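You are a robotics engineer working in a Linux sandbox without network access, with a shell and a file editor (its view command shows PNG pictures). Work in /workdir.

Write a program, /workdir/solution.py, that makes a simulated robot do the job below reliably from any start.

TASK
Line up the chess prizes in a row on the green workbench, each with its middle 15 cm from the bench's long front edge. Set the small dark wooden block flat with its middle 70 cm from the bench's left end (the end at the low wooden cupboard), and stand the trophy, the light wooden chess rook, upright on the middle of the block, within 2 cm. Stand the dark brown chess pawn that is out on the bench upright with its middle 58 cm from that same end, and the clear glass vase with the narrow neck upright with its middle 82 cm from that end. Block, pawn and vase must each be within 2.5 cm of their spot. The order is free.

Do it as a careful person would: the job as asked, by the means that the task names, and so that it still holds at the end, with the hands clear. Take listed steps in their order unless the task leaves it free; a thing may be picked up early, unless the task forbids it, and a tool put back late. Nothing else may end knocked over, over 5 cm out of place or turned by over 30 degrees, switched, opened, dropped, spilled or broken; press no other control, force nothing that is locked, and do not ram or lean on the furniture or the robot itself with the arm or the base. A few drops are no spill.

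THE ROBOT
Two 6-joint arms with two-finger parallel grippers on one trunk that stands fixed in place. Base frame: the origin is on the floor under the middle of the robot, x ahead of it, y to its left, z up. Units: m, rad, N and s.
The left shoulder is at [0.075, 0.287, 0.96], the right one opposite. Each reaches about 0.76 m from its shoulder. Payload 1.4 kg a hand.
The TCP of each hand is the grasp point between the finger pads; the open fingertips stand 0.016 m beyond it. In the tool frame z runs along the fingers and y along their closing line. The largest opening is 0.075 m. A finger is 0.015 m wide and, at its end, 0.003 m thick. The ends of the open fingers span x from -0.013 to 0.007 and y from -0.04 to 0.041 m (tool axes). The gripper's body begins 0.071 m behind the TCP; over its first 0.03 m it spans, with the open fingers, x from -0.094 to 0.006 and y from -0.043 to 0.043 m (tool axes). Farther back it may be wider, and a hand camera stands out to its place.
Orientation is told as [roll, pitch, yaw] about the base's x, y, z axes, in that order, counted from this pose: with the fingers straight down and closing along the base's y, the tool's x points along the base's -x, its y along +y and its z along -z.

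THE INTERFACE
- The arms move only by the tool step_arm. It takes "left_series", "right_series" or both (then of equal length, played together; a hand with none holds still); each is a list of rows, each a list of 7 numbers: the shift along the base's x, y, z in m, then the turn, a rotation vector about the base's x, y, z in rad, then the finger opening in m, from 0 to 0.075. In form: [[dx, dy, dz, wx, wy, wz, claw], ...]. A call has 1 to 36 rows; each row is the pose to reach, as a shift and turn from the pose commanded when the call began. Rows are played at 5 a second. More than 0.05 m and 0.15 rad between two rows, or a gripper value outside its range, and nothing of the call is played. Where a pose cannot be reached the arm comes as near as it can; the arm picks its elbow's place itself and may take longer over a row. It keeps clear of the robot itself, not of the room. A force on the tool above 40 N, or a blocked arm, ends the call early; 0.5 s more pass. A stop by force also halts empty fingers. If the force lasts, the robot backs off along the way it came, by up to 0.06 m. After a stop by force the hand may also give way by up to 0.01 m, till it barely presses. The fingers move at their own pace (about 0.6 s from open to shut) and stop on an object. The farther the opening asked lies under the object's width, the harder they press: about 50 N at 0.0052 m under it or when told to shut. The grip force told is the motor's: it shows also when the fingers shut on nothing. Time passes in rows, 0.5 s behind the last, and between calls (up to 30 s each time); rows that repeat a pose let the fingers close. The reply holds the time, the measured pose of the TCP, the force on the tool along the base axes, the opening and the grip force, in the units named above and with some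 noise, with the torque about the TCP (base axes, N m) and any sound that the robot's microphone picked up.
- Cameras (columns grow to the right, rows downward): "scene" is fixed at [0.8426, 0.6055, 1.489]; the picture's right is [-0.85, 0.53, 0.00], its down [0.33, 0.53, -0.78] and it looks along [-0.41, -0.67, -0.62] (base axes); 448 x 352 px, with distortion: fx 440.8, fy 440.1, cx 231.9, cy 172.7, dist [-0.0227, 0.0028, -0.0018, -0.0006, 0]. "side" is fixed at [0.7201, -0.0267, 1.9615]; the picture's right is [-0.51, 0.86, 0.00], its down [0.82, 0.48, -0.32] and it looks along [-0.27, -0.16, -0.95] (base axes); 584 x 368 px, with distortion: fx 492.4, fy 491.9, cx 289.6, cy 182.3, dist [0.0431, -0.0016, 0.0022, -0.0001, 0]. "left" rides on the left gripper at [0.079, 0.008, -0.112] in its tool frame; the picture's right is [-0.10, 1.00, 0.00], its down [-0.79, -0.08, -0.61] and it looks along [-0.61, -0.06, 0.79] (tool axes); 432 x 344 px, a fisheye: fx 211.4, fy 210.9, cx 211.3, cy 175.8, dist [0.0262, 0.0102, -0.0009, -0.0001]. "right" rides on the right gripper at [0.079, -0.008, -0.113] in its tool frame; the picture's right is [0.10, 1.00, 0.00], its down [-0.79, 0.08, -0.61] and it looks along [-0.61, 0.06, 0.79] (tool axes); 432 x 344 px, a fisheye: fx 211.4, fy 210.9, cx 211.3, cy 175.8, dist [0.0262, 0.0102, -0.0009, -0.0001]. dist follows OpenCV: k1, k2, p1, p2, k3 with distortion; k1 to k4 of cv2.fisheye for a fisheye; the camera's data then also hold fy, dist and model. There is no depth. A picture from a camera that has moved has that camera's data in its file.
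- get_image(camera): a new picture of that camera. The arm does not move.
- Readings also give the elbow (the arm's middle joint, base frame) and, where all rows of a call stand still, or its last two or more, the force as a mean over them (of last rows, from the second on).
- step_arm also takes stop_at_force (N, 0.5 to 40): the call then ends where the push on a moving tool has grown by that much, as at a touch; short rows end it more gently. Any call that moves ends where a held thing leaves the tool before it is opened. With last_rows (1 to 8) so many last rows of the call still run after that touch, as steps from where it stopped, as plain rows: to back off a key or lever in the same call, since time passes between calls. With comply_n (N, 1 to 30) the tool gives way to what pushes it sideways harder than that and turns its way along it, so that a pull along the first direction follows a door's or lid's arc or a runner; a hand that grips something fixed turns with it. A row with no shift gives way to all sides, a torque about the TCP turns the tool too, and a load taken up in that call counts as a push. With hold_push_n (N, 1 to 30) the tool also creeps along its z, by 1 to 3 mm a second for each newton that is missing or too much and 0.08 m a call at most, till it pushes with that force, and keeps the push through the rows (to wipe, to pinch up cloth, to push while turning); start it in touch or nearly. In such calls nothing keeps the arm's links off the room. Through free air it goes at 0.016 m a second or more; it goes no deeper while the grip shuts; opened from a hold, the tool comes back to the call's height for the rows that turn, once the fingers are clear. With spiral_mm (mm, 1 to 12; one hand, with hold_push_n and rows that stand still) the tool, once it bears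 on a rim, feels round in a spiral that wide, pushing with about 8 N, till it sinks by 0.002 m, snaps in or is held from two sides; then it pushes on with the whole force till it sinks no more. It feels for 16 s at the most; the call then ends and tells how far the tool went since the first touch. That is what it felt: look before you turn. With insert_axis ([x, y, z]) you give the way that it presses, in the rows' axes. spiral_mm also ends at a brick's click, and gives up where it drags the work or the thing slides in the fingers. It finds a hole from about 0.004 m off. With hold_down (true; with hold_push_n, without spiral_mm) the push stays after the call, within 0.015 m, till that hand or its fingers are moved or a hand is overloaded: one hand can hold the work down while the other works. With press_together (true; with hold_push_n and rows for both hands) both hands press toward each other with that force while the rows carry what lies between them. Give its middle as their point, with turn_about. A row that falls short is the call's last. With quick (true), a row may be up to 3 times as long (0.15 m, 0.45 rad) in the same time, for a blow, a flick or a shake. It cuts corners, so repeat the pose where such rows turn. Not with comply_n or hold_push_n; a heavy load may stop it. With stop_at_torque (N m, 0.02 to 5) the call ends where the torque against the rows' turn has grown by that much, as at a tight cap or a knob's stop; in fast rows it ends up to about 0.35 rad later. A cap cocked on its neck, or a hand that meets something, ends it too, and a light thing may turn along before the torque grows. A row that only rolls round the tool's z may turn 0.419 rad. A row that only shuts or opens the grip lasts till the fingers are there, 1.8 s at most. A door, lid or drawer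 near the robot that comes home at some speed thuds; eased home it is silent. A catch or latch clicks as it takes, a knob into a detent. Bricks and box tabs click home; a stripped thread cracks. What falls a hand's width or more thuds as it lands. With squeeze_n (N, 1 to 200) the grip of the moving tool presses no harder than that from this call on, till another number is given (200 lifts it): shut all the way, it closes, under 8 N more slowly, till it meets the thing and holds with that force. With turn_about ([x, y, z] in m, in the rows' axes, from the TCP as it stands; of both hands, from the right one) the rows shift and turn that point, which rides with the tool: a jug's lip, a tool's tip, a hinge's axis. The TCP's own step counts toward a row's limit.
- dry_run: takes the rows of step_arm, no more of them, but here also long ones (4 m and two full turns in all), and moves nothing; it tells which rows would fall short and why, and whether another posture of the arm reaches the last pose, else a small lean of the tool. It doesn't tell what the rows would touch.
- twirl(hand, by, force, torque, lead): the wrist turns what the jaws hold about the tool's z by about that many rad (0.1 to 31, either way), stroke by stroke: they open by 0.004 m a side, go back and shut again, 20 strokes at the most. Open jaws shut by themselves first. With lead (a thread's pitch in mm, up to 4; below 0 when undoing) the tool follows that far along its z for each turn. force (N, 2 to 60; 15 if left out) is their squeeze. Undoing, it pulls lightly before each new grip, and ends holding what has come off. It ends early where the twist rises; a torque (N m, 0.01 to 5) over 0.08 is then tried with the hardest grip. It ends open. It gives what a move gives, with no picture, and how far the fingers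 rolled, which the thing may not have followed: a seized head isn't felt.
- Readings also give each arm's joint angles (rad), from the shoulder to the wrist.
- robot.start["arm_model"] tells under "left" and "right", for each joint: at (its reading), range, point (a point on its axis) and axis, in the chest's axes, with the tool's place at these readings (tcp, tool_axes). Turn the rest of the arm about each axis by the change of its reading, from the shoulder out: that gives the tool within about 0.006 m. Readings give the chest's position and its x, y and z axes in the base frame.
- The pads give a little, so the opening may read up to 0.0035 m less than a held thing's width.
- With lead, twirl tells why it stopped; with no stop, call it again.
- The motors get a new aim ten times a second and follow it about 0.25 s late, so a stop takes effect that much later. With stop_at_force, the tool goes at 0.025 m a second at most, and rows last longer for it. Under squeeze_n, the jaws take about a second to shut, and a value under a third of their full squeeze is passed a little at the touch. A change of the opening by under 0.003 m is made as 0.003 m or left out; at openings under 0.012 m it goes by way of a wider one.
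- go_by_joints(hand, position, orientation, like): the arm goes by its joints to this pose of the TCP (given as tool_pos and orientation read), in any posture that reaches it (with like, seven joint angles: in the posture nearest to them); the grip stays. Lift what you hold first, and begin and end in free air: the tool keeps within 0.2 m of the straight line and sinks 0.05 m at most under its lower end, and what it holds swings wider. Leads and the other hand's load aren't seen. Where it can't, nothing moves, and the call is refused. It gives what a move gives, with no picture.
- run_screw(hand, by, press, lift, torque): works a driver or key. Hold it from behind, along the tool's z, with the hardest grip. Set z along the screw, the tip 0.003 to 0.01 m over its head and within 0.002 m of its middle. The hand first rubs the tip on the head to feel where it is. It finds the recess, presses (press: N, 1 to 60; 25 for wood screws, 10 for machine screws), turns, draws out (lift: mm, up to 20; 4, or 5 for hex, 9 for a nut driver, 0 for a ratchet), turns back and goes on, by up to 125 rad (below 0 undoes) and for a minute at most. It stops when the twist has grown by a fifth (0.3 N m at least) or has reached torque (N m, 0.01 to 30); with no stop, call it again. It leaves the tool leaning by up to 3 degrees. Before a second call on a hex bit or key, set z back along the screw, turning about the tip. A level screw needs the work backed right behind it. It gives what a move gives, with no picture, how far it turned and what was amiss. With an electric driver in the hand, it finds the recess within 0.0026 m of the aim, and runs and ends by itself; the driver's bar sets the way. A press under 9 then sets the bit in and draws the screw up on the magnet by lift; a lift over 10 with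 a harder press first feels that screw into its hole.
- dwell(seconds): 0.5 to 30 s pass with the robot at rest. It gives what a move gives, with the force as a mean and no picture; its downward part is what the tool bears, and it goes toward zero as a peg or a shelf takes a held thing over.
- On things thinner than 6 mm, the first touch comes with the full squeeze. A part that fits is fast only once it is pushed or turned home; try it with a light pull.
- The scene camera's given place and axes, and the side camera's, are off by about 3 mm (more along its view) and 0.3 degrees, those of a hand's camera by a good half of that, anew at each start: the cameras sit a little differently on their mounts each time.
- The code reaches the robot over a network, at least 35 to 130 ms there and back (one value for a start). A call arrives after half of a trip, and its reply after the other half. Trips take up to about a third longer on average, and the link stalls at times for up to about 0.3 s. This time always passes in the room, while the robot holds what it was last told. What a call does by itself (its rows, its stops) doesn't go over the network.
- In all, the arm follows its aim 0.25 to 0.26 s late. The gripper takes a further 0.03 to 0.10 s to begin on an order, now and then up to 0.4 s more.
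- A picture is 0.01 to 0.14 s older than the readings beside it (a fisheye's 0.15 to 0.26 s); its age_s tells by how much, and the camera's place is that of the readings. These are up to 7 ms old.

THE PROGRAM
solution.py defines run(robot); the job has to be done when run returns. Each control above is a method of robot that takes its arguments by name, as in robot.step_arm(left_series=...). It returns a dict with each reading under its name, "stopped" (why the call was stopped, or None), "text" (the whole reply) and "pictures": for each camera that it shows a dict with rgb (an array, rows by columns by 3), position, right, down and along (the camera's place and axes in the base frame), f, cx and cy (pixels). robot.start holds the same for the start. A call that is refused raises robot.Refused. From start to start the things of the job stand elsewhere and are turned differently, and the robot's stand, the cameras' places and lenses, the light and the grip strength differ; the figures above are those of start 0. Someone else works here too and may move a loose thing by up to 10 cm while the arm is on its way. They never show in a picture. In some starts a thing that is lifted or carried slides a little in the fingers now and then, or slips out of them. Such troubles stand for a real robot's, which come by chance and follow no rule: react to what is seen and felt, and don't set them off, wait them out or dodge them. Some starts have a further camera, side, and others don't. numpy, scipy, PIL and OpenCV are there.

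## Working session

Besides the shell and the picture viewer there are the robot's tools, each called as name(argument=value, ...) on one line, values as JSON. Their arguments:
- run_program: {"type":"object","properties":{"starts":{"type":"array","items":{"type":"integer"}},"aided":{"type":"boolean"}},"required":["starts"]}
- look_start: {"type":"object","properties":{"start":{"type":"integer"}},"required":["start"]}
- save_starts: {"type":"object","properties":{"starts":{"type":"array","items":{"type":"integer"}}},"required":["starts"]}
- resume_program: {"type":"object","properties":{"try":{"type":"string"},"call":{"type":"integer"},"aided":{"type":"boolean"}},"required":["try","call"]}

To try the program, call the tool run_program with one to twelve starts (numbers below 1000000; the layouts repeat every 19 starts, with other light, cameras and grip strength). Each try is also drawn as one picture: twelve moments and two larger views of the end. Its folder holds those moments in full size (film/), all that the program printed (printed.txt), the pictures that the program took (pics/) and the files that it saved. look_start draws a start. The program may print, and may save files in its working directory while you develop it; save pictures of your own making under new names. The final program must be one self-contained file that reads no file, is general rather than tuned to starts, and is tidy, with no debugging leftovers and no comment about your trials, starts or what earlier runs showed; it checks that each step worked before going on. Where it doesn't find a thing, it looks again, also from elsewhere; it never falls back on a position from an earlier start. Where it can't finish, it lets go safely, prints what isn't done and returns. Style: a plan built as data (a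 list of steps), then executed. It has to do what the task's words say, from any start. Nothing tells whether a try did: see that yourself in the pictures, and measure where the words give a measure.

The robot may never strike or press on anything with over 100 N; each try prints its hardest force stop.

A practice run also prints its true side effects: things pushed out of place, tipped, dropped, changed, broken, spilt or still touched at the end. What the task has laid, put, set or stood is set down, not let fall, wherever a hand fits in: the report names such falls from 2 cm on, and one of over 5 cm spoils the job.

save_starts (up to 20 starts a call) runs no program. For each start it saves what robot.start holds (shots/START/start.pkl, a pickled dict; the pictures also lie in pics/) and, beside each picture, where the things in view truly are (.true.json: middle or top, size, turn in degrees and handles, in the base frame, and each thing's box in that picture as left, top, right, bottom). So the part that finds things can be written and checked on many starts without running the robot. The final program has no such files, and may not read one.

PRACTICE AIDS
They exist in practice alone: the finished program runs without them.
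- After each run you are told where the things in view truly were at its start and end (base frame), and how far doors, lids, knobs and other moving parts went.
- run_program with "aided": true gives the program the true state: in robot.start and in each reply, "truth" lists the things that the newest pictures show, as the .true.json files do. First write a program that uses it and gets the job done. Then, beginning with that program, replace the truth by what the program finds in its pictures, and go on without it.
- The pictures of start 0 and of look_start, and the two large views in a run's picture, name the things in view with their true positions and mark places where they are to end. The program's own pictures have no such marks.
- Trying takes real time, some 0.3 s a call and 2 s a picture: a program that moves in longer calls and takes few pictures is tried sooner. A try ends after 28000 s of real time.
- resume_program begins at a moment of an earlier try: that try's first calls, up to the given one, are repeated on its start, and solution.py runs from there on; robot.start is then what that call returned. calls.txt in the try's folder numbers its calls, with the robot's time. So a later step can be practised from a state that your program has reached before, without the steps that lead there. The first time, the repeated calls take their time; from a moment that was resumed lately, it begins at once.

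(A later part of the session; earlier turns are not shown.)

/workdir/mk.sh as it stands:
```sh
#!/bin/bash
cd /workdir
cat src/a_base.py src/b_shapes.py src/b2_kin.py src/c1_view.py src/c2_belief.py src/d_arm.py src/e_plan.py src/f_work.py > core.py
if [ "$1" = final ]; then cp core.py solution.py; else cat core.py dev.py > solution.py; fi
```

```bash
cd /workdir && cat src/d_arm.py src/e_plan.py
```

```text
# ----------------------------------------------------------------------------- the arms

class Arm:
    """Moves a hand to true poses, making up for the play of its soft joints."""

    PLAY = np.array([0.003, 0.011, 0.008, 0.006, 0.004, 0.004])
    MAX_ROWS = 36
    FULLY_OPEN = 0.075

    def __init__(self, robot, side, belief):
        self.robot, self.side, self.belief = robot, side, belief
        self.kinematics = belief.kinematics[side]
        self.reply = robot.start
        self.opening = self.FULLY_OPEN
        self.lead = np.zeros(6)

    def reading(self, name):
        return np.array(self.reply[f"{self.side}_{name}"], float)

    @property
    def read_pose(self):
        rotation = Rotation.from_euler("xyz", self.reading("orientation")).as_matrix()
        return pose_of(self.reading("tool_pos"), rotation @ np.diag([-1.0, 1.0, -1.0]))

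    @property
    def angles(self):
        return self.reading("joint angles")[self.kinematics.moving]

    @property
    def pose(self):
        return self.belief.hand_error(self.side, self.angles) @ self.read_pose

    @property
    def width(self):
        return float(self.reading("gripper_width"))

    def send(self, steps, **options):
        """Play rows of shifts and turns."""
        before = self.read_pose
        rows = [[*map(float, step), self.opening] for step in steps]
        self.reply = self.robot.step_arm(**{f"{self.side}_series": rows}, **options)
        self.belief.hand_moved(self.side, motion(before, self.read_pose))
        if self.reply["stopped"]:
            self.lead[:] = 0
            raise Trouble(f"the {self.side} arm {self.reply['stopped']}")

    def follow(self, waypoints, stride=0.025, swing=0.08):
        """Go through the waypoints, so many m and rad a row."""
        aims = self.belief.read_poses(self.side, np.array(waypoints))
        poses = along_path([self.read_pose, *aims], stride, swing)
        for piece in np.array_split(poses, 1 + len(poses) // (self.MAX_ROWS - 2)):
            start = self.read_pose
            angles, jacobians, _ = self.kinematics.inverse(np.array([start, *piece]))
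            leads = [self.lead]
            for change in np.diff(angles, axis=0):
                leads.append(np.clip(leads[-1] + 2 * change, -self.PLAY, self.PLAY))
            extra = (jacobians[1:] @ (np.array(leads[1:]) - self.lead)[..., None])[..., 0]
            steps = motion(start, moved(piece, extra[:, :3], extra[:, 3:]))
            self.send([*steps, steps[-1]])
            self.lead = np.clip(leads[-1] + angles[-1] - self.angles, -self.PLAY, self.PLAY)

    def settle(self, aim, within=0.002):
        """Nudge the hand until it rests at the aim."""
        for _ in range(5):
            miss = motion(self.pose, aim)
            if np.linalg.norm(miss[:3]) < within and np.linalg.norm(miss[3:]) < 12 * within:
                return
            self.follow([aim], stride=0.006)
        if np.linalg.norm(motion(self.pose, aim)[:3]) > within + 0.006:
            raise Trouble(f"the {self.side} hand does not get to its place")

    def touch_down(self):
        """Sink in small steps until something bears the hand, then ease off."""
        stalls = 0
        for _ in range(16):
            height = self.pose[2, 3]
            self.send(2 * [[0, 0, -0.003, 0, 0, 0]])
            stalls = stalls + 1 if height - self.pose[2, 3] < 0.0007 else 0
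            if stalls == 2:
                break
        self.send(2 * [[0, 0, 0.005, 0, 0, 0]])

    def set_fingers(self, opening, **options):
        self.opening = float(opening)
        self.send(np.zeros((3, 6)), **options)


# ----------------------------------------------------------------------------- planning

LIFT = 0.012
HOVER = 0.10
STAND_OFFS = (HOVER, 0.075, 0.05, 0.025)
LEAST_GAP = 0.007
AWKWARD = 6
CRUISING_HEIGHT = BENCH_TOP + 0.22


@dataclass
class Transfer:
    """One step of the plan: in this layout, a hand takes a thing and stands it elsewhere.

    The grip is the hand's pose in the thing's frame, the target the thing's new pose.
    """
    name: str
    side: str
    layout: dict
    grip: np.ndarray
    target: np.ndarray
    cost: float


@dataclass(frozen=True)
class Outlook:
    """A hand looks down on the bench from over its front edge, so far to the robot's left."""
    side: str
    leftward: float
    yaw: float = 0.0
    lean: float = 0.3


def effort(plan):
    return np.inf if plan is None else round(sum(1.5 + step.cost for step in plan), 2)


def backed(pose, distance):
    """The tool's pose drawn back along its fingers."""
    return pose @ pose_of([0, 0, -distance])


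def opening_for(name, layout):
    return min(Arm.FULLY_OPEN, SHAPES[name].grip_width + (0.024 if lies(layout[name]) else 0.04))


def crowding(gap):
    """What it costs to pass something this closely."""
    return np.where(gap < LEAST_GAP, np.inf, np.interp(gap, [LEAST_GAP, 0.018, 0.035], [6, 1.5, 0]))


def room_around(name, pose, layout):
    """How far a thing that rested there would be from the others, leaving out what it rests on."""
    shape = SHAPES[name]
    beside = {other: there for other, there in without(layout, name).items()
              if there[2, 3] + SHAPES[other].height > shape.lowest(pose) + 0.005}
    return clearance(pose[None], shape.cloud, beside)[0]


def bears_another(name, layout):
    return name == "block" and any(SHAPES[other].lowest(pose) > BENCH_TOP + 0.01 for other, pose in layout.items())


def after(transfer):
    return {**transfer.layout, transfer.name: transfer.target}


class Planner:
    """Chooses hands, grips, ways and the order of the transfers."""

    LEANS = np.radians(np.arange(10, 61, 5))
    LOW_LEANS = np.radians(np.arange(-40, 51, 5))
    SPINS = np.radians(np.arange(0, 360, 15))
    UPRIGHT = tipped(0, SPINS)
    NEARLY_UPRIGHT = tipped(*grid([0, 0.12, 0.24], SPINS).T)

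    def __init__(self, arms, belief):
        self.arms, self.belief = arms, belief
        self.strains = {}

    def spot(self, goal, layout):
        """Where the foot of the goal's thing belongs."""
        if goal.on:
            return layout[goal.on][:3, 3] + SHAPES[goal.on].height * UP
        return self.belief.on_bench(FROM_FRONT_EDGE, goal.from_end)

    def strain(self, side, poses):
        key = side, poses.round(4).tobytes()
        if key not in self.strains:
            self.strains[key] = self.arms[side].kinematics.strain(*self.belief.postures(side, poses))
        return self.strains[key]

    def outlook_pose(self, outlook):
        """The hand's pose for an outlook, drawn in and leaning more as far as its reach demands."""
        changes = np.linspace(0, 1, 16)
        positions = [self.belief.part("front")[0] + 0.03, outlook.leftward, CRUISING_HEIGHT] - np.outer(changes, [0.15, 0, 0])
        poses = tool_pose(positions, np.full(16, outlook.yaw), outlook.lean + 0.4 * changes)
        return poses[np.argmin(self.strain(outlook.side, poses) + 2 * changes)]

    def visit_costs(self, side, name, hands, layout):
        """What it costs to come to each of these poses of the hand, opened for a thing, and to leave it."""
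        cloud, others = hand_cloud(opening_for(name, layout)), without(layout, name)
        costs = np.full(hands.shape[:-2], np.inf)
        strain = self.strain(side, hands.reshape(-1, 4, 4)).reshape(costs.shape)
        usable = (strain < 1) & (place(hands, cloud[cloud[:, 2] < -0.02])[..., 2].min(-1) > BENCH_TOP + 0.012)
        if usable.any():
            hands = hands[usable]
            passed = [hands, moved(hands, 2 * LIFT * UP), *(backed(hands, distance) for distance in STAND_OFFS)]
            gap = np.min([clearance(poses, cloud, others) for poses in passed], 0)
            askew = 1 - np.sin(heading_of(hands[:, :3, 1]) - self.arms[side].kinematics.bearing(hands[:, :3, 3]))
            poor_view = np.interp(-np.arcsin(hands[:, 2, 0]), [0.3, 0.7, 1.05], [0, 0.6, 2])
            costs[usable] = (crowding(gap) + 1.5 * askew + poor_view + strain[usable]
                             + self.strain(side, moved(hands, LIFT * UP)) + self.strain(side, backed(hands, HOVER)))
        return costs

    def grips(self, shape, pose):
        """The grips for a thing; those of one row differ only in the side from which the hand comes."""
        if not lies(pose):
            leans, spins = grid(self.LEANS, self.SPINS[::6] if shape.square else self.SPINS).T
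            return tool_pose(shape.grip_height * UP, spins, leans).reshape(len(self.LEANS), -1, 4, 4)
        leans, headings = grid(self.LOW_LEANS, heading_of(pose[:3, 2]) + np.array([0, np.pi])).T
        held_at = place(pose, shape.grip_height * UP[None])[0]
        hands = tool_pose(held_at, headings, leans)
        too_low = max(BENCH_TOP + 0.006, held_at[2] - 0.006) - place(hands, hand_parts(0)[0])[..., 2].min(-1)
        return (np.linalg.inv(pose) @ hands @ pose_of(np.outer(too_low / hands[:, 2, 2], UP)))[:, None]

    def transfer(self, name, layout, spot, rotations=UPRIGHT):
        """The easiest way to bring a thing on a spot, in any of these rotations; or None."""
        shape, crowded = SHAPES[name], float(crowding(room_around(name, pose_of(spot), layout)))
        if np.isinf(crowded) or bears_another(name, layout):
            return None
        rows, targets = self.grips(shape, layout[name]), shape.resting(spot, rotations)
        wobble = np.array([8 * np.linalg.norm(shape.at_rest(rotation)[:, 2] - rotation[:, 2]) for rotation in rotations])
        options = []
        for side in SIDES:
            taking = self.visit_costs(side, name, layout[name] @ rows, layout)
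            grips, taking = rows[np.arange(len(rows)), taking.argmin(1)], taking.min(1)
            if np.isfinite(taking).any():
                costs = crowded + taking[:, None] + wobble + self.visit_costs(side, name, targets @ grips[:, None], layout)
                options += [Transfer(name, side, layout, grip, targets[row.argmin()], row.min())
                            for grip, row in zip(grips, costs) if np.isfinite(row).any()]
        best = None
        for option in sorted(options, key=lambda option: option.cost)[:5]:
            if best is None or option.cost < best.cost:
                way, cost = self.carrying_way(option)
                if way is not None and (best is None or option.cost + cost < best.cost):
                    best = replace(option, cost=option.cost + cost)
        return best

    def carrying_way(self, transfer):
        """The hand's waypoints that bring a held thing over its target, as low as may be, and their cost."""
        shape = SHAPES[transfer.name]
        cloud = np.concatenate([hand_cloud(shape.grip_width), place(np.linalg.inv(transfer.grip), shape.cloud)])
        start, end = (moved(pose, LIFT * UP) @ transfer.grip for pose in (transfer.layout[transfer.name], transfer.target))
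        level = (max if lies(transfer.layout[transfer.name]) else min)(start[2, 3], end[2, 3])
        ways = []
        for rise, surcharge in ((0, 0), (0.022, 1.5), (0.06, 10)):
            first, last = (moved(pose, (level + rise - pose[2, 3]) * UP) for pose in (start, end))
            for way in self.detours(first, last, over_bench=True):
                ways.append((surcharge, self.stepped(self.stepped(way, end)[::-1], start)[::-1]))
        return self.easiest(transfer.side, ways, cloud, without(transfer.layout, transfer.name))

    @staticmethod
    def stepped(way, end):
        """A level way led on to its end: up shortly before a higher one, straight down to a lower one."""
        climb = end[2, 3] - way[-1][2, 3]
        if climb < 0.005:
            return way + [end] * bool(climb < -0.005)
        back = motion(way[-1], way[-2])
        back *= min(1, 0.065 / (np.linalg.norm(back[:3]) + 1e-9))
        landing = moved(way[-1], back[:3], back[3:])
        return [*way[:-1], landing, moved(landing, climb * UP), end]

    def free_way(self, side, start, end, layout):
        """The waypoints that bring an empty hand to a pose."""
        ways = []
        for rise in (0, 0.06, 0.12):
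            drawn_back = [backed(pose, rise) for pose in (start, end)]
            raised = [moved(pose, np.clip(CRUISING_HEIGHT - pose[2, 3], 0, rise + 0.05) * UP) for pose in (start, end)]
            for extra, (first, last) in ((3 * rise, drawn_back), (2 * rise, raised)):
                ways += [(extra, [start, *way, end]) for way in self.detours(first, last, over_bench=False)]
        way, _ = self.easiest(side, ways, hand_cloud(self.arms[side].opening), layout, spare=0.015)
        if way is None:
            raise Trouble(f"the {side} hand has no free way")
        return way[1:]

    def detours(self, start, end, over_bench):
        """The straight way, and ways that bend aside once or twice."""
        step = motion(start, end)
        aside = np.cross(UP, step[:3]) / (np.linalg.norm(step[:2]) + 1e-9)
        ways = [[start, end]]
        for offset in (0.04, -0.04, 0.08, -0.08, 0.12, -0.12, 0.17, -0.17):
            for shares in ((0.5,), (0.2,), (0.8,), (0.1, 0.9)):
                bends = [moved(start, share * step[:3] + offset * aside, share * step[3:]) for share in shares]
                if not over_bench or all(0.04 < self.belief.from_front(bend[:3, 3]) < 0.23 for bend in bends):
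                    ways.append([start, *bends, end])
        return ways

    def easiest(self, side, ways, cloud, layout, spare=0.0):
        """Of ways with a surcharge each, the cheapest that is clear and within reach."""
        def length(way):
            return np.linalg.norm(np.diff(np.array(way)[:, :3, 3], axis=0), axis=1).sum()

        best, least = None, np.inf
        for cost, way in sorted(((extra + 3 * length(way), way) for extra, way in ways), key=lambda pair: pair[0]):
            if cost >= least:
                break
            poses = along_path(way, 0.015, 0.1)
            gap = clearance(poses, cloud, layout)
            from_ends = np.linalg.norm(poses[:, None, :3, 3] - np.array(way)[[0, -1], :3, 3], axis=-1).min(1)
            cost += crowding(gap - spare + np.interp(from_ends, [0, 0.05], [spare + 0.008, 0])).max()
            if cost < least:
                cost += self.strain(side, poses[::-3]).max()
                if cost < least:
                    best, least = way, cost
        return best, least

    def in_order(self, goals, layout):
        """One transfer for each goal, in their easiest order; None if there is no such order."""
        known = {}

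        def search_on(remaining, layout):
            if not remaining:
                return []
            if remaining not in known:
                plans = []
                for goal in remaining:
                    if any(other.name == goal.on for other in remaining):
                        continue
                    first = self.transfer(goal.name, layout, self.spot(goal, layout))
                    rest = first and search_on(tuple(other for other in remaining if other != goal), after(first))
                    if rest is not None:
                        plans.append([first, *rest])
                known[remaining] = min(plans, key=effort, default=None)
            return known[remaining]

        return search_on(tuple(goals), layout)

    def spare_spots(self, name, layout):
        """Free places off the row, the nearest first."""
        row = [goal.from_end for goal in JOB if goal.from_end]
        spots = [self.belief.on_bench(from_front, from_end) for from_front in (0.055, 0.1, 0.15)
                 for from_end in np.arange(min(row) - 0.24, max(row) + 0.25, 0.06)
                 if np.hypot(from_front - FROM_FRONT_EDGE, np.abs(from_end - np.array(row)).min()) > 0.1]
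        spots = [spot for spot in spots if room_around(name, pose_of(spot), layout) > 0.04]
        return sorted(spots, key=lambda spot: np.linalg.norm(spot - layout[name][:3, 3]))

    def asides(self, layout):
        """Transfers that set one of the standing things aside."""
        transfers = (self.transfer(name, layout, spot) for name, pose in layout.items() if not lies(pose)
                     for spot in self.spare_spots(name, layout)[:3])
        return filter(None, transfers)

    def with_one_aside(self, goals, layout):
        """Plans for the goals that begin by setting one thing aside."""
        for first in self.asides(layout):
            rest = self.in_order([goal for goal in JOB if goal in goals or goal.name == first.name], after(first))
            if rest:
                yield [first, *rest]

    def uprightings(self, name, layout):
        """Plans that stand a fallen thing up on a spare spot, at once or after laying it crosswise there."""
        crosswise = tipped(SHAPES[name].fallen_tilts[0], np.radians([-120, -90, 90, 120]))
        for spot in self.spare_spots(name, layout)[:5]:
            layings = filter(None, (self.transfer(name, layout, spot, rotation[None]) for rotation in crosswise))
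            for first in ([], *([laying] for laying in layings)):
                last = self.transfer(name, after(*first) if first else layout, spot, self.NEARLY_UPRIGHT)
                if last:
                    yield [*first, last]

    def stand_up(self, name, layout):
        """The easiest list of transfers that stands a fallen thing up, making room if need be; else an empty one."""
        plan = min(self.uprightings(name, layout), key=effort, default=[])
        with_room = ([first, *rest] for first in self.asides(layout) for rest in self.uprightings(name, after(first)))
        return plan or next(with_room, [])

    def plan(self, goals, layout):
        """The easiest list of transfers that reaches the goals; else one that reaches some of them."""
        plan = self.in_order(goals, layout)
        if plan is None or any(step.cost > AWKWARD for step in plan):
            plan = min([plan, *self.with_one_aside(goals, layout)], key=effort)
        singles = (self.in_order([goal], layout) for goal in goals if all(other.name != goal.on for other in goals))
        return plan or next(filter(None, singles), [])

    def next_steps(self, goals, layout):
        """What to do next: stand up what has fallen, or go for the goals whose things stand ready."""
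        self.strains.clear()
        standing = {name for name, pose in layout.items() if not lies(pose)}
        rescues = (self.stand_up(goal.name, layout) for goal in goals if goal.name in layout.keys() - standing)
        ready = [goal for goal in goals if {goal.name, goal.on or goal.name} <= standing]
        return next(filter(None, rescues), None) or self.plan(ready, layout)
```

```bash
cd /workdir && cat src/f_work.py; cat dev.py; cat fault_topple.py; cat res.py
```

```text
# ---------------------------------------------------------------------------- the doing

FIRST_SURVEY = (Outlook("left", 0.08, -0.35), Outlook("left", 0.28), Outlook("left", 0.45, 0.1), Outlook("left", 0.6, 0.3),
                Outlook("right", -0.08, 0.35), Outlook("right", -0.3))
OTHER_SURVEY = (Outlook("left", 0.58, 0.5, 0.45), Outlook("left", 0.4, -0.3), Outlook("left", 0.18, 0.2, 0.5),
                Outlook("right", -0.02, 0.1, 0.45), Outlook("right", -0.2, 0.5, 0.5), Outlook("right", -0.42, -0.3, 0.45))
LAST_SURVEY = (Outlook("left", 0.42, 0.1), Outlook("left", 0.3, -0.3), Outlook("left", 0.08, -0.35), Outlook("right", -0.08, 0.35))
SEARCHES = ((FIRST_SURVEY, 0.26), (OTHER_SURVEY, 0.36))
PARKED = {side: tool_pose([0.27, 0.42 * sign, CRUISING_HEIGHT], 0.45 * sign, 0.3) for side, sign in zip(SIDES, (1, -1))}
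SQUEEZE = 25
MOST_ATTEMPTS = 10
MOST_ROUNDS = 30


def apart(pose, other):
    return np.linalg.norm(pose[:3, 3] - other[:3, 3])


class Handling:
    """Carries out one transfer."""

    def __init__(self, worker, transfer):
        self.worker, self.transfer = worker, transfer
        self.belief, self.eyes, self.planner = worker.belief, worker.eyes, worker.planner
        self.name, self.shape = transfer.name, SHAPES[transfer.name]
        self.side, self.arm = transfer.side, worker.arms[transfer.side]
        self.opening = opening_for(self.name, transfer.layout)
        self.resting_place = transfer.layout[transfer.name]
        self.grip = self.first_grip = None

    def run(self):
        try:
            self.approach()
            self.grasp()
            self.carry()
        finally:
            try:
                if self.grip is not None:
                    self.set_down()
            finally:
                self.withdraw()

    @property
    def aim(self):
        return self.resting_place @ self.transfer.grip

    @property
    def held_pose(self):
        return self.arm.pose @ np.linalg.inv(self.grip)

    def sight(self):
        """Look where the thing rests, provided that all is as planned; tells whether it was seen."""
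        seen = self.eyes.look(self.side, at=self.name)
        self.worker.check_layout(self.transfer.layout)
        now, planned = self.belief.layout[self.name], self.transfer.layout[self.name]
        if not (self.shape.square or lies(now) or lies(planned)):
            now = pose_of(now[:3, 3], planned[:3, :3])
        if np.linalg.norm(motion(planned, now)[3:]) > 0.3:
            raise Trouble(f"the {self.name} is turned")
        self.resting_place = now
        return self.name in seen

    def approach(self):
        """Come up to the thing along the fingers, looking again at every step."""
        self.arm.opening = self.opening
        self.worker.go(self.side, backed(self.aim, HOVER))
        for stand_off in (*STAND_OFFS[1:], 0):
            if not self.sight() and stand_off < 0.03:
                self.eyes.lose(self.name)
                raise Trouble(f"the {self.name} is not to be seen between the fingers")
            self.arm.follow([backed(self.aim, stand_off)], stride=0.01 if stand_off else 0.004)
        for _ in range(3):
            self.sight()
            if apart(self.aim, self.arm.pose) < 0.003:
                break
            self.arm.settle(self.aim)

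    def grasp(self):
        """Close the fingers; a fallen thing is so low that they first come right down beside it."""
        rest, level = self.resting_place, self.shape.lowest(self.resting_place)
        if lies(rest):
            self.arm.follow([moved(self.aim, -0.005 * UP)], stride=0.0015)
        self.arm.set_fingers(0, squeeze_n=SQUEEZE)
        if abs(self.arm.width - self.shape.grip_width) > 0.006:
            self.note_loose(rest, level)
            raise Trouble(f"the fingers did not close on the {self.name} as they should")
        hand, held_at = self.arm.pose, place(rest, self.shape.grip_height * UP[None])[0]
        centred = moved(rest, hand[:3, 1] * (hand[:3, 1] @ (hand[:3, 3] - held_at)))
        self.grip = np.linalg.inv(centred) @ hand
        self.resting_place = self.shape.grounded(centred, level)
        self.belief.forget(self.name)
        self.grip = self.first_grip = self.seen_grip()

    def seen_grip(self):
        """The grip as the hand's camera shows it; the one so far if it shows none."""
        grip = self.eyes.look_at_held(self.side, self.name, self.grip)
        return self.grip if grip is None else grip

    def check_hold(self):
        """Follow the thing if it has slid in the fingers; tells whether it needs a new grip."""
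        if self.arm.width < 0.005:
            raise Trouble(f"the {self.name} slipped out")
        grip = self.seen_grip()
        if apart(np.linalg.inv(grip), np.linalg.inv(self.grip)) > 0.004:
            self.grip = grip
        return apart(np.linalg.inv(self.grip), np.linalg.inv(self.first_grip)) > 0.008

    def carry(self):
        """Bring the thing over its target in short legs, a finger's breadth over what is under it."""
        transfer = self.transfer
        way, _ = self.planner.carrying_way(transfer)
        if way is None:
            raise Trouble(f"there is no free way for the {self.name}")
        stations = np.array(way) @ np.linalg.inv(transfer.grip)
        stations[0] = moved(self.resting_place, (stations[0][2, 3] - transfer.layout[self.name][2, 3]) * UP)
        for station in [stations[0], *along_path(stations, 0.05, 0.3)]:
            self.arm.follow([station @ self.grip], stride=0.01, swing=0.05)
            self.arm.settle(station @ self.grip, within=0.004)
            grip, slid = self.grip, self.check_hold()
            if self.grip is not grip:
                self.arm.settle(station @ self.grip, within=0.004)
            below = self.shape.grounded(station, BENCH_TOP)
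            if room_around(self.name, below, self.belief.layout) > LEAST_GAP:
                self.resting_place = below
                if slid and apart(below, transfer.target) > 0.001:
                    raise Trouble(f"the {self.name} slid in the fingers")
        self.resting_place = self.worker.refreshed(transfer)

    def note(self, pose, level, leeway):
        """Believe that the thing comes to rest from this pose on a level."""
        self.belief.put(self.name, self.shape.grounded(pose_of(pose[:3, 3], self.shape.at_rest(pose[:3, :3])), level), leeway)

    def note_loose(self, pose, level):
        """The thing has got away from the fingers: it is likely to be about there, but may have fallen over."""
        self.eyes.lose(self.name)
        self.note(pose, level, 0.015)

    def set_down(self):
        """Lower the thing on its resting place until the hand is borne."""
        arm, rest = self.arm, self.resting_place
        if arm.width < 0.005:
            self.note_loose(self.held_pose, BENCH_TOP)
            return
        try:
            over = moved(rest, max(self.held_pose[2, 3] - rest[2, 3], 0.004) * UP) @ self.grip
            arm.settle(over)
            arm.follow([moved(rest, 0.003 * UP) @ self.grip], stride=0.005)
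        finally:
            arm.touch_down()
            self.note(self.held_pose, self.shape.lowest(rest), 0.005)

    def withdraw(self):
        """Open, back off along the fingers and see how the thing stands."""
        self.arm.set_fingers(self.opening)
        start = self.arm.pose
        for stand_off in (0.03, HOVER) if start[2, 3] < CRUISING_HEIGHT - 0.03 else ():
            self.arm.follow([backed(start, stand_off)], stride=0.012)
            self.eyes.look(self.side, at=self.name)


class Worker:
    """Surveys, plans and carries out the plan until the job is seen to be done."""

    def __init__(self, robot):
        self.robot, self.belief = robot, Belief(robot.start)
        self.arms = {side: Arm(robot, side, self.belief) for side in SIDES}
        self.eyes = Eyes(robot, self.belief, self.arms)
        self.planner = Planner(self.arms, self.belief)
        self.attempts = dict.fromkeys(SHAPES, 0)

    def go(self, side, aim):
        arm = self.arms[side]
        arm.follow(self.planner.free_way(side, arm.pose, aim, self.belief.layout), stride=0.04, swing=0.12)

    def park(self, *sides):
        for side in sides:
            if apart(self.arms[side].pose, PARKED[side]) > 0.03:
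                self.go(side, PARKED[side])

    def survey(self, outlooks):
        """Look from the fixed camera and from these outlooks; tells what was seen."""
        self.park(*SIDES)
        seen = self.eyes.look("scene")
        for side, group in itertools.groupby(outlooks, key=lambda outlook: outlook.side):
            self.arms[side].opening = Arm.FULLY_OPEN
            for outlook in group:
                self.go(side, self.planner.outlook_pose(outlook))
                seen |= self.eyes.look(side)
            self.park(side)
        return seen

    def missing(self):
        """What the job needs and the pictures have not shown."""
        edges = [f"bench's {edge} edge" for edge in ("front", "end") if edge not in self.belief.edges_seen]
        return edges + [name for name in SHAPES if name not in self.belief.layout]

    def open_goals(self, share):
        """The goals that are missed by more than a share of their tolerance, or rest on such a one."""
        layout, goals = self.belief.layout, []
        for goal in JOB:
            if (len(self.belief.edges_seen) < 2 or goal.name not in layout or lies(layout[goal.name])
                    or any(other.name == goal.on for other in goals)
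                    or np.linalg.norm(layout[goal.name][:3, 3] - self.planner.spot(goal, layout)) > share * goal.tolerance):
                goals.append(goal)
        return goals

    def check_layout(self, planned):
        for name, pose in planned.items():
            if name not in self.belief.layout or apart(self.belief.layout[name], pose) > 0.015:
                raise Trouble(f"the {name} is not where it was")

    def refreshed(self, transfer):
        """The transfer's target, moved along with its goal's spot by what has been seen since it was planned."""
        goal = next(goal for goal in JOB if goal.name == transfer.name)
        spot = self.planner.spot(goal, {**transfer.layout, **self.belief.layout})
        near = np.linalg.norm(spot - transfer.target[:3, 3]) < 0.03
        return pose_of(spot, transfer.target[:3, :3]) if near else transfer.target

    def round(self):
        """Plan from what is known and carry the plan out; tells whether there may be more to do."""
        for outlooks, depth in SEARCHES:
            if self.missing():
                self.eyes.depth = depth
                self.survey(outlooks)
                for name in SHAPES.keys() - self.belief.layout.keys():
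                    self.eyes.lose(name)
        layout, goals = self.belief.layout, self.open_goals(0.6)
        if not goals:
            for name in set(SHAPES) - self.survey(LAST_SURVEY):
                self.belief.forget(name)
            return bool(self.open_goals(0.6))
        hopeful = [goal for goal in goals if self.attempts[goal.name] < MOST_ATTEMPTS]
        plan = self.planner.next_steps(hopeful, layout) if len(self.belief.edges_seen) == 2 else []
        for transfer in plan:
            self.survey(())
            self.check_layout(transfer.layout)
            self.attempts[transfer.name] += 1
            Handling(self, transfer).run()
        return bool(plan)

    def work(self):
        for _ in range(MOST_ROUNDS):
            try:
                if not self.round():
                    break
            except (Trouble, self.robot.Refused) as trouble:
                print(f"Looking and planning anew: {trouble}")
        try:
            self.park(*SIDES)
        except (Trouble, self.robot.Refused) as trouble:
            print(f"The hands are not parked: {trouble}")
        for thing in self.missing():
            print(f"Not found: the {thing}")
        for goal in self.open_goals(1):
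            print(f"Not done: the {goal.name} is not in its place")
        if not self.open_goals(1):
            print("Done: block, rook, pawn and vase stand in their places.")


def run(robot):
    Worker(robot).work()


# ======================================================================= development only
import pickle, time, traceback
TRUE_NAMES={'walnut plinth':'block','chess rook':'rook','chess pawn':'pawn','bud vase':'vase'}
np.set_printoptions(precision=1,suppress=True,linewidth=200)
_dbg=[]; _th={}; _rec=[None]
def dprint(*a): _dbg.append(' '.join(map(str,a)))
class Recorder:
    def __init__(s,robot):
        s._r=robot; s.start=robot.start; s.Refused=robot.Refused; s.log=[('start',robot.start)]; s.tag=''; s.take(robot.start)
    def take(s,r):
        for t in r.get('truth') or []: _th[TRUE_NAMES.get(t['name'],t['name'])]=t
    def __getattr__(s,n):
        def f(**kw):
            r=getattr(s._r,n)(**kw); s.log.append((s.tag,dict(r,_call=n,_args=kw))); s.take(r)
            return r
        return f
def _terr(b,n):
    if n not in _th or n not in b.layout: return ''
    return str(((b.part(n)-_th[n]['centre'])*1000).round().astype(int))+('L%.0f'%np.degrees(heading_of(b.layout[n][:3,2])) if lies(b.layout[n]) else '')+('(t%d)'%_th[n]['tilt'] if _th[n].get('tilt',0)>5 else '')
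def _berr(b):
    if 'workbench front strip' not in _th: return (b.on_bench(.15,.7)*1000).round()
    t=_th['workbench front strip']['top']; return ((b.on_bench(.15,.7)-[t[0]+.03,t[1]+.2,.8])*1000).round()[:2]
def _wrap(cls,name,after=None,before=None):
    f=getattr(cls,name)
    def g(s,*a,**k):
        if before: before(s,*a,**k)
        r=f(s,*a,**k)
        if after: after(s,r,*a,**k)
        return r
    setattr(cls,name,g)
_ms=[]
_search=search
def search(view,shape,poses,leeway):
    r=_search(view,shape,poses,leeway); n=[k for k in SHAPES if SHAPES[k] is shape][0]
    if r is not None or len(poses) in(441,16): _ms.append('%s%s:%s'%(n[0],'' if len(poses)==441 else 'H' if len(poses)==16 else '*','-' if r is None else '%.2f'%r.match)); return r
def _snap(s,*a,**k):
    R=_rec[0]; R.log[-1][1]['_belief']=(s.belief.state.copy(),s.belief.spread.astype(np.float32),dict(s.belief.rotations),set(s.belief.edges_seen))
_wrap(Eyes,'take_picture',lambda s,r,*a:_snap(s))
def _alook(s,r,camera,at=None):
    b=s.belief; _rec[0].log[-1][1]['_pose']=s.view.pose
    dprint(len(_rec[0].log)-1,'look',camera,' '.join(_ms),'|',' '.join(n[0]+_terr(b,n) for n in sorted(r)),'| bench',_berr(b),np.degrees(b.part(camera+' joints')) if camera in SIDES else ''); _ms.clear()
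_wrap(Eyes,'look',_alook)
def _aheld(s,r,side,name,grip):
    _rec[0].log[-1][1].update(_pose=s.view.pose,_grip=grip,_name=name); hand=s.arms[side].pose; t=_th.get(name)
    d=None if r is None else motion(hand@np.linalg.inv(grip),hand@np.linalg.inv(r))
    own=hand@np.linalg.inv(grip)
    dprint(len(_rec[0].log)-1,'held',' '.join(_ms),'w %.1f'%(s.arms[side].width*1000),'change',None if d is None else ((d[:3]*1000).round(),np.degrees(d[3:]).round()),'z %.0f'%(own[2,3]*1000-800),
           ('true dz %.0f dxy %s tilt %s'%(t['foot_top_z'][0]*1000-800,((place(own,SHAPES[name].middle[None])[0]-t['centre'])*1000).round()[:2],t['tilt'])) if t else ''); _ms.clear()
_wrap(Eyes,'look_at_held',_aheld)
def _d(s):
    g=s.layout[s.name]@s.grip; r=s.target@s.grip; y=lambda g:np.degrees(np.arctan2(-g[0,1],g[1,1]))
    l=lambda g:-np.degrees(np.arcsin(g[2,0]))
    return '%s %s L%.0f%s y%.0f>%.0f c%.1f'%(s.name,s.side[0],l(g),'>%.0f'%l(r) if lies(s.layout[s.name]) else '',y(g),y(r),s.cost)
_wrap(Planner,'next_steps',lambda s,r,*a:dprint('PLAN',' | '.join(map(_d,r))))
def _tagger(ph):
    def f(s,*a):
        _rec[0].tag=ph+' '+s.name; dprint('--',ph,s.name,'t',s.arm.reply['time_s'])
    return f
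for _p in ('approach','grasp','carry','set_down','withdraw'): _wrap(Handling,_p,before=_tagger(_p))
def _sv(s,o): _rec[0].tag='survey'
_wrap(Worker,'survey',before=_sv)
def _note(s,kind,*a): _rec[0].log[-1][1].setdefault('_meas',[]).append((kind,*a))
def _ti(s,name,sg):
    T=np.linalg.inv(s.view.pose); _note(s,'thing',name,place(T@sg.pose,SHAPES[name].middle[None])[0],T[:3,:3]@sg.spread@T[:3,:3].T,sg.match,(T@sg.pose)[:3,2])
_wrap(Eyes,'take_in',before=_ti)
_fb=find_border
def find_border(view,origin,along,inward,spans,leeway):
    r=_fb(view,origin,along,inward,spans,leeway)
    if r is not None: _note(None,'front' if abs(along[1])>.5 else 'end',place(np.linalg.inv(view.pose),r),origin[2])
    return r
_print=print
def print(*a): dprint('PRINT',*a); _print(*a)
def run(robot):
    R=_rec[0]=Recorder(robot); t0=time.process_time()
    try: Worker(R).work()
    except Exception: dprint(traceback.format_exc()); _print(traceback.format_exc()[-600:])
    finally:
        dprint('cpu',time.process_time()-t0)
        pickle.dump(R.log,open('log.pkl','wb')); open('dbg.txt','w').write('\n'.join(_dbg)+'\n')


# ---- fault injection: rook and pawn are let go once in mid-carry, tilted
_dropped=set(); _legs={}
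_send=Arm.send
def _fsend(s,steps,**o):
    tag=_rec[0].tag.split(); rng=np.random.default_rng(int(s.robot.start['left_tool_pos'][0]*1e4)+len(_dropped))
    if tag[0]=='carry' and tag[1] in('rook','pawn') and len(steps)>=5 and tag[1] not in _dropped and np.linalg.norm(steps[-1][:2])>0.015:
        n=tag[1]; _legs[n]=_legs.get(n,0)+1; z=s.pose[2,3]-0.8-SHAPES[n].grip_height
        if (z>0.026 if n=='rook' else _legs[n]>=1):
            _dropped.add(n); dprint('FAULT drop',n,'at',round(z*1000)); before=s.read_pose; w=s.width
            if n=='rook': rows=[[*map(float,st),(w+0.006 if k in (1,2) else 0.0)] for k,st in enumerate(steps)]
            else:
                a=rng.uniform(-3.1,3.1); d=np.array([np.cos(a),np.sin(a),0]); d=d if s.belief.from_front(before[:3,3]+.04*d)>.04 else -d
                pts=5*[(0,0,.05)]+[(0,.02,.05),(0,.035,.05),(-.02,.035,.05),(-.035,.035,0)]+4*[(-.035,.035,0)]+2*[(-.035,.004,0)]+[(x,.004,0) for x in np.linspace(-.025,.022,6)]+2*[(.022,.012,0)]
                rows=[[*map(float,x*d+h*UP),0,0,0,o] for x,h,o in pts]
            s.reply=s.robot.step_arm(**{f"{s.side}_series":rows}); s.belief.hand_moved(s.side,motion(before,s.read_pose))
            if s.reply['stopped']: s.lead[:]=0; raise Trouble(s.reply['stopped'])
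            return
    return _send(s,steps,**o)
Arm.send=_fsend
# short look at a batch of runs
import sys,glob,re,pickle,numpy as np
TN={'walnut plinth':'block','chess rook':'rook','chess pawn':'pawn','bud vase':'vase'}
for d in sorted(glob.glob('runs/%s_start*'%sys.argv[1]),key=lambda d:int(d.split('start')[1])):
    t=open(d+'/dbg.txt').read().split('\n'); th={}
    for _,r in pickle.load(open(d+'/log.pkl','rb')):
        for x in r.get('truth') or []: th[TN.get(x['name'],x['name'])]=x
    e=''
    if th:
        s=th['workbench front strip']['top']; c={k:np.array(th[k]['centre']) for k in TN.values()}
        g={'block':[s[0]+.03,s[1]+.2,.81],'pawn':[s[0]+.03,s[1]+.32,.824],'vase':[s[0]+.03,s[1]+.08,.875],'rook':c['block']+[0,0,.038]}
        e=' '.join('%s(%d,%d)%s'%(k[0],*((c[k]-g[k])[:2]*1000).round(),'!Z' if abs((c[k]-g[k])[2])>.003 else '') for k in c)
    low=[float(m.group(1)) for l in t for m in [re.search(r' z (1\d|3\d) true dz (-?\d+)',l) and re.search(r'true dz (-?\d+)',l)] if m]
    print(d[5:],e,'lowest carry',min(low,default=None),t[-2][:9],'|',re.sub(r' y\S+','',([l for l in t if l.startswith('PLAN')]+[''])[0][5:]))
    for l in t:
        if re.match('PRINT (?!Done)|Traceback|.*Error',l): print('    ',l[:150])
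```

```bash
cd /workdir && ./mk.sh && cat core.py dev.py fault_topple.py > solution.py && python -c "import ast;ast.parse(open('solution.py').read())"
```

```text
(no output)
```

run_program(starts=[63,64,66,67], aided=true)

```text
start 63: the program ran to its end; ended at 347 s after 274 calls; force stops 0; side effects: none; picture: runs/018_start63/film.png
truly, at the start (base frame, m): walnut plinth middle [0.449, -0.26, 0.81], turned 147.0 degrees; workbench front strip top [0.475, -0.15, 0.8], turned -90.0 degrees; chess rook middle [0.364, 0.042, 0.828], turned -75.0 degrees; walnut plinth top top [0.449, -0.26, 0.819], turned 135.0 degrees; chess pawn middle [0.438, 0.206, 0.824], turned 60.0 degrees; bud vase middle [0.545, -0.271, 0.875], turned -67.0 degrees
truly, at the end (base frame, m): walnut plinth middle [0.504, 0.046, 0.81], turned -135.0 degrees; workbench front strip top [0.475, -0.15, 0.8], turned -90.0 degrees; chess rook middle [0.51, 0.043, 0.848], turned -72.0 degrees; walnut plinth top top [0.504, 0.046, 0.819], turned -147.0 degrees; chess pawn middle [0.503, 0.168, 0.824], turned 87.0 degrees; bud vase middle [0.507, -0.07, 0.875], turned -38.0 degrees
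truly, parts that move: blue motor shaft turns from 0 (shut) to 360 (open) degrees: 0 at the start, 0 to 0 on the way, 0 at the end; right turn button turns from 0 (shut) to 90 (open) degrees: -0 at the start, -0 to -0 on the way, -0 at the end; left turn button turns from 0 (shut) to 90 (open) degrees: 0 at the start, 0 to 0 on the way, 0 at the end
Looking and planning anew: the rook slipped out
Looking and planning anew: the pawn slipped out
Looking and planning anew: the rook is not where it was
Done: block, rook, pawn and vase stand in their places.

start 64: the program ran to its end; ended at 400 s after 305 calls; force stops 0; side effects: none; picture: runs/018_start64/film.png
truly, at the start (base frame, m): walnut plinth middle [0.537, -0.264, 0.81], turned 164.0 degrees; workbench front strip top [0.575, -0.2, 0.8], turned -90.0 degrees; chess rook middle [0.599, -0.095, 0.828], turned -127.0 degrees; walnut plinth top top [0.537, -0.264, 0.819], turned 152.0 degrees; chess pawn middle [0.466, 0.294, 0.824], turned 65.0 degrees; bud vase middle [0.662, -0.295, 0.875], turned -83.0 degrees
truly, at the end (base frame, m): walnut plinth middle [0.599, -0.004, 0.81], turned 177.0 degrees; workbench front strip top [0.575, -0.2, 0.8], turned -90.0 degrees; chess rook middle [0.601, -0.002, 0.848], turned -72.0 degrees; walnut plinth top top [0.599, -0.004, 0.819], turned 165.0 degrees; chess pawn middle [0.604, 0.12, 0.824], turned 51.0 degrees; bud vase middle [0.605, -0.124, 0.875], turned -65.0 degrees
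truly, parts that move: right turn button turns from 0 (shut) to 90 (open) degrees: -0 at the start, -0 to -0 on the way, -0 at the end; blue motor shaft turns from 0 (shut) to 360 (open) degrees: 0 at the start, 0 to 0 on the way, 0 at the end; left turn button turns from 0 (shut) to 90 (open) degrees: 0 at the start, 0 to 0 on the way, 0 at the end
Looking and planning anew: the rook slipped out
Looking and planning anew: the pawn slipped out
Done: block, rook, pawn and vase stand in their places.

start 66: the program ran to its end; ended at 486 s after 347 calls; force stops 0; side effects: none; picture: runs/018_start66/film.png
truly, at the start (base frame, m): walnut plinth middle [0.42, -0.248, 0.81], turned 128.0 degrees; workbench front strip top [0.425, -0.2, 0.8], turned -90.0 degrees; chess rook middle [0.458, -0.117, 0.828], turned -104.0 degrees; walnut plinth top top [0.42, -0.248, 0.819], turned 116.0 degrees; chess pawn middle [0.394, 0.265, 0.824], turned 164.0 degrees; bud vase middle [0.484, -0.394, 0.875], turned 108.0 degrees; big cardboard offcut middle [0.645, 0.119, 0.802], turned -88.0 degrees; black cross connector middle [0.678, -0.362, 0.81], turned -74.0 degrees
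truly, at the end (base frame, m): walnut plinth middle [0.451, -0.003, 0.81], turned 135.0 degrees; workbench front strip top [0.425, -0.2, 0.8], turned -90.0 degrees; chess rook middle [0.45, -0.002, 0.848], turned -30.0 degrees; walnut plinth top top [0.451, -0.003, 0.819], turned 123.0 degrees; chess pawn middle [0.45, 0.118, 0.824], turned 54.0 degrees; bud vase middle [0.455, -0.116, 0.875], turned 153.0 degrees; motor lead middle [0.628, 0.572, 0.811]; super glue tube middle [0.649, -0.498, 0.805], turned 118.0 degrees
truly, parts that move: blue motor shaft turns from 0 (shut) to 360 (open) degrees: 0 at the start, 0 to 0 on the way, 0 at the end; right turn button turns from 0 (shut) to 90 (open) degrees: -0 at the start, -0 to -0 on the way, -0 at the end; left turn button turns from 0 (shut) to 90 (open) degrees: 0 at the start, 0 to 0 on the way, 0 at the end
Looking and planning anew: the rook slipped out
Looking and planning anew: the pawn slipped out
Done: block, rook, pawn and vase stand in their places.

start 67: the program ran to its end; ended at 378 s after 291 calls; force stops 0; side effects: none; picture: runs/018_start67/film.png
truly, at the start (base frame, m): walnut plinth middle [0.385, -0.249, 0.81], turned 41.0 degrees; workbench front strip top [0.475, -0.2, 0.8], turned -90.0 degrees; chess rook middle [0.413, -0.024, 0.828], turned -77.0 degrees; walnut plinth top top [0.385, -0.249, 0.819], turned 29.0 degrees; chess pawn middle [0.496, 0.324, 0.824], turned 177.0 degrees; bud vase middle [0.571, -0.148, 0.875], turned -129.0 degrees
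truly, at the end (base frame, m): walnut plinth middle [0.502, 0.001, 0.81], turned 45.0 degrees; workbench front strip top [0.475, -0.2, 0.8], turned -90.0 degrees; chess rook middle [0.507, 0.005, 0.848], turned -91.0 degrees; walnut plinth top top [0.502, 0.001, 0.819], turned 33.0 degrees; chess pawn middle [0.501, 0.119, 0.824], turned 32.0 degrees; bud vase middle [0.504, -0.119, 0.875], turned -129.0 degrees
truly, parts that move: right turn button turns from 0 (shut) to 90 (open) degrees: -0 at the start, -0 to -0 on the way, -0 at the end; blue motor shaft turns from 0 (shut) to 360 (open) degrees: 0 at the start, 0 to 0 on the way, 0 at the end; left turn button turns from 0 (shut) to 90 (open) degrees: 0 at the start, 0 to 0 on the way, 0 at the end; left outlet switch turns from -12 (shut) to 12 (open) degrees: -12 at the start, -12 to -12 on the way, -12 at the end
Looking and planning anew: the rook slipped out
Looking and planning anew: the pawn slipped out
Done: block, rook, pawn and vase stand in their places.
```

```bash
cd /workdir && OMP_NUM_THREADS=1 python res.py 018; for s in 63 64 66 67; do echo == $s; grep -E "PLAN|FAULT|PRINT" runs/018_start$s/dbg.txt | cut -c1-220; done
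```

```text
018_start63 b(-1,-4) r(6,-3) p(-2,-2) v(2,0) lowest carry 0.0 cpu 53.67 | block r L35 c2.5 | rook l L35 c2.5 | pawn l L20 c0.4 | vase r L30 c1.3
     PRINT Looking and planning anew: the rook slipped out
     PRINT Looking and planning anew: the pawn slipped out
     PRINT Looking and planning anew: the rook is not where it was
018_start64 b(-6,-4) r(2,2) p(-1,0) v(0,-4) lowest carry -9.0 cpu 55.16 | block r L50 c5.3 | rook r L50 c4.1 | pawn l L40 c1.9 | vase r L50 c3.4
     PRINT Looking and planning anew: the rook slipped out
     PRINT Looking and planning anew: the pawn slipped out
018_start66 b(-4,-3) r(-1,1) p(-5,-2) v(0,4) lowest carry -9.0 cpu 90.53 | block r L20 c1.7 | rook r L25 c1.8 | pawn l L10 c0.5 | vase r L20 c1.0
     PRINT Looking and planning anew: the rook slipped out
     PRINT Looking and planning anew: the pawn slipped out
018_start67 b(-3,1) r(5,4) p(-4,-1) v(-1,1) lowest carry -12.0 cpu 54.11 | block r L30 c3.3 | rook r L30 c2.0 | pawn l L20 c0.8 | vase r L35 c1.2
     PRINT Looking and planning anew: the rook slipped out
     PRINT Looking and planning anew: the pawn slipped out
== 63
PLAN block r L35 y-33>45 c2.5 | rook l L35 y-45>-30 c2.5 | pawn l L20 y-15>-15 c0.4 | vase r L30 y-0>30 c1.3
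FAULT drop rook at 31
PRINT Looking and planning anew: the rook slipped out
PLAN rook l L35 y-45>-30 c2.0 | pawn l L20 y-15>-15 c0.4 | vase r L30 y-0>30 c1.3
FAULT drop pawn at 13
PRINT Looking and planning anew: the pawn slipped out
PLAN pawn l L20 y-15>-15 c0.4 | vase r L30 y-0>30 c1.3
PLAN rook r L40>-24 y52>150 c8.6
PRINT Looking and planning anew: the rook is not where it was
PRINT Done: block, rook, pawn and vase stand in their places.
== 64
PLAN block r L50 y-16>-0 c5.3 | rook r L50 y45>30 c4.1 | pawn l L40 y-0>-15 c1.9 | vase r L50 y0>15 c3.4
FAULT drop rook at 30
PRINT Looking and planning anew: the rook slipped out
PLAN rook r L50>-43 y80>120 c8.1
PLAN rook r L50 y15>30 c4.7 | pawn l L40 y-0>-15 c1.9 | vase r L50 y-0>15 c3.5
FAULT drop pawn at 10
PRINT Looking and planning anew: the pawn slipped out
PLAN pawn l L40 y-3>-15 c1.9 | vase r L50 y-0>15 c3.6
PRINT Done: block, rook, pawn and vase stand in their places.
== 66
PLAN block r L20 y38>45 c1.7 | rook r L25 y30>30 c1.8 | pawn l L10 y-0>-30 c0.5 | vase r L20 y-15>30 c1.0
FAULT drop rook at 34
PRINT Looking and planning anew: the rook slipped out
PLAN rook r L45>-48 y71>120 c3.9
PLAN rook r L25 y15>30 c2.3 | pawn l L10 y-0>-30 c0.5 | vase r L20 y-15>30 c1.0
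FAULT drop pawn at 12
PRINT Looking and planning anew: the pawn slipped out
PLAN pawn l L35>-50 y-17>-120 c4.8
PLAN pawn l L10 y-16>-30 c0.4 | vase r L20 y-15>30 c1.0
PRINT Done: block, rook, pawn and vase stand in their places.
== 67
PLAN block r L30 y41>45 c3.3 | rook r L30 y45>30 c2.0 | pawn l L20 y0>-15 c0.8 | vase r L35 y15>15 c1.2
FAULT drop rook at 30
PRINT Looking and planning anew: the rook slipped out
PLAN rook r L35 y45>30 c2.0 | pawn l L20 y0>-15 c0.8 | vase r L35 y15>15 c1.2
FAULT drop pawn at 10
PRINT Looking and planning anew: the pawn slipped out
PLAN pawn l L-40>59 y114>0 c4.1
PLAN pawn l L20 y15>-15 c0.9 | vase r L35 y15>15 c1.2
PRINT Done: block, rook, pawn and vase stand in their places.
```

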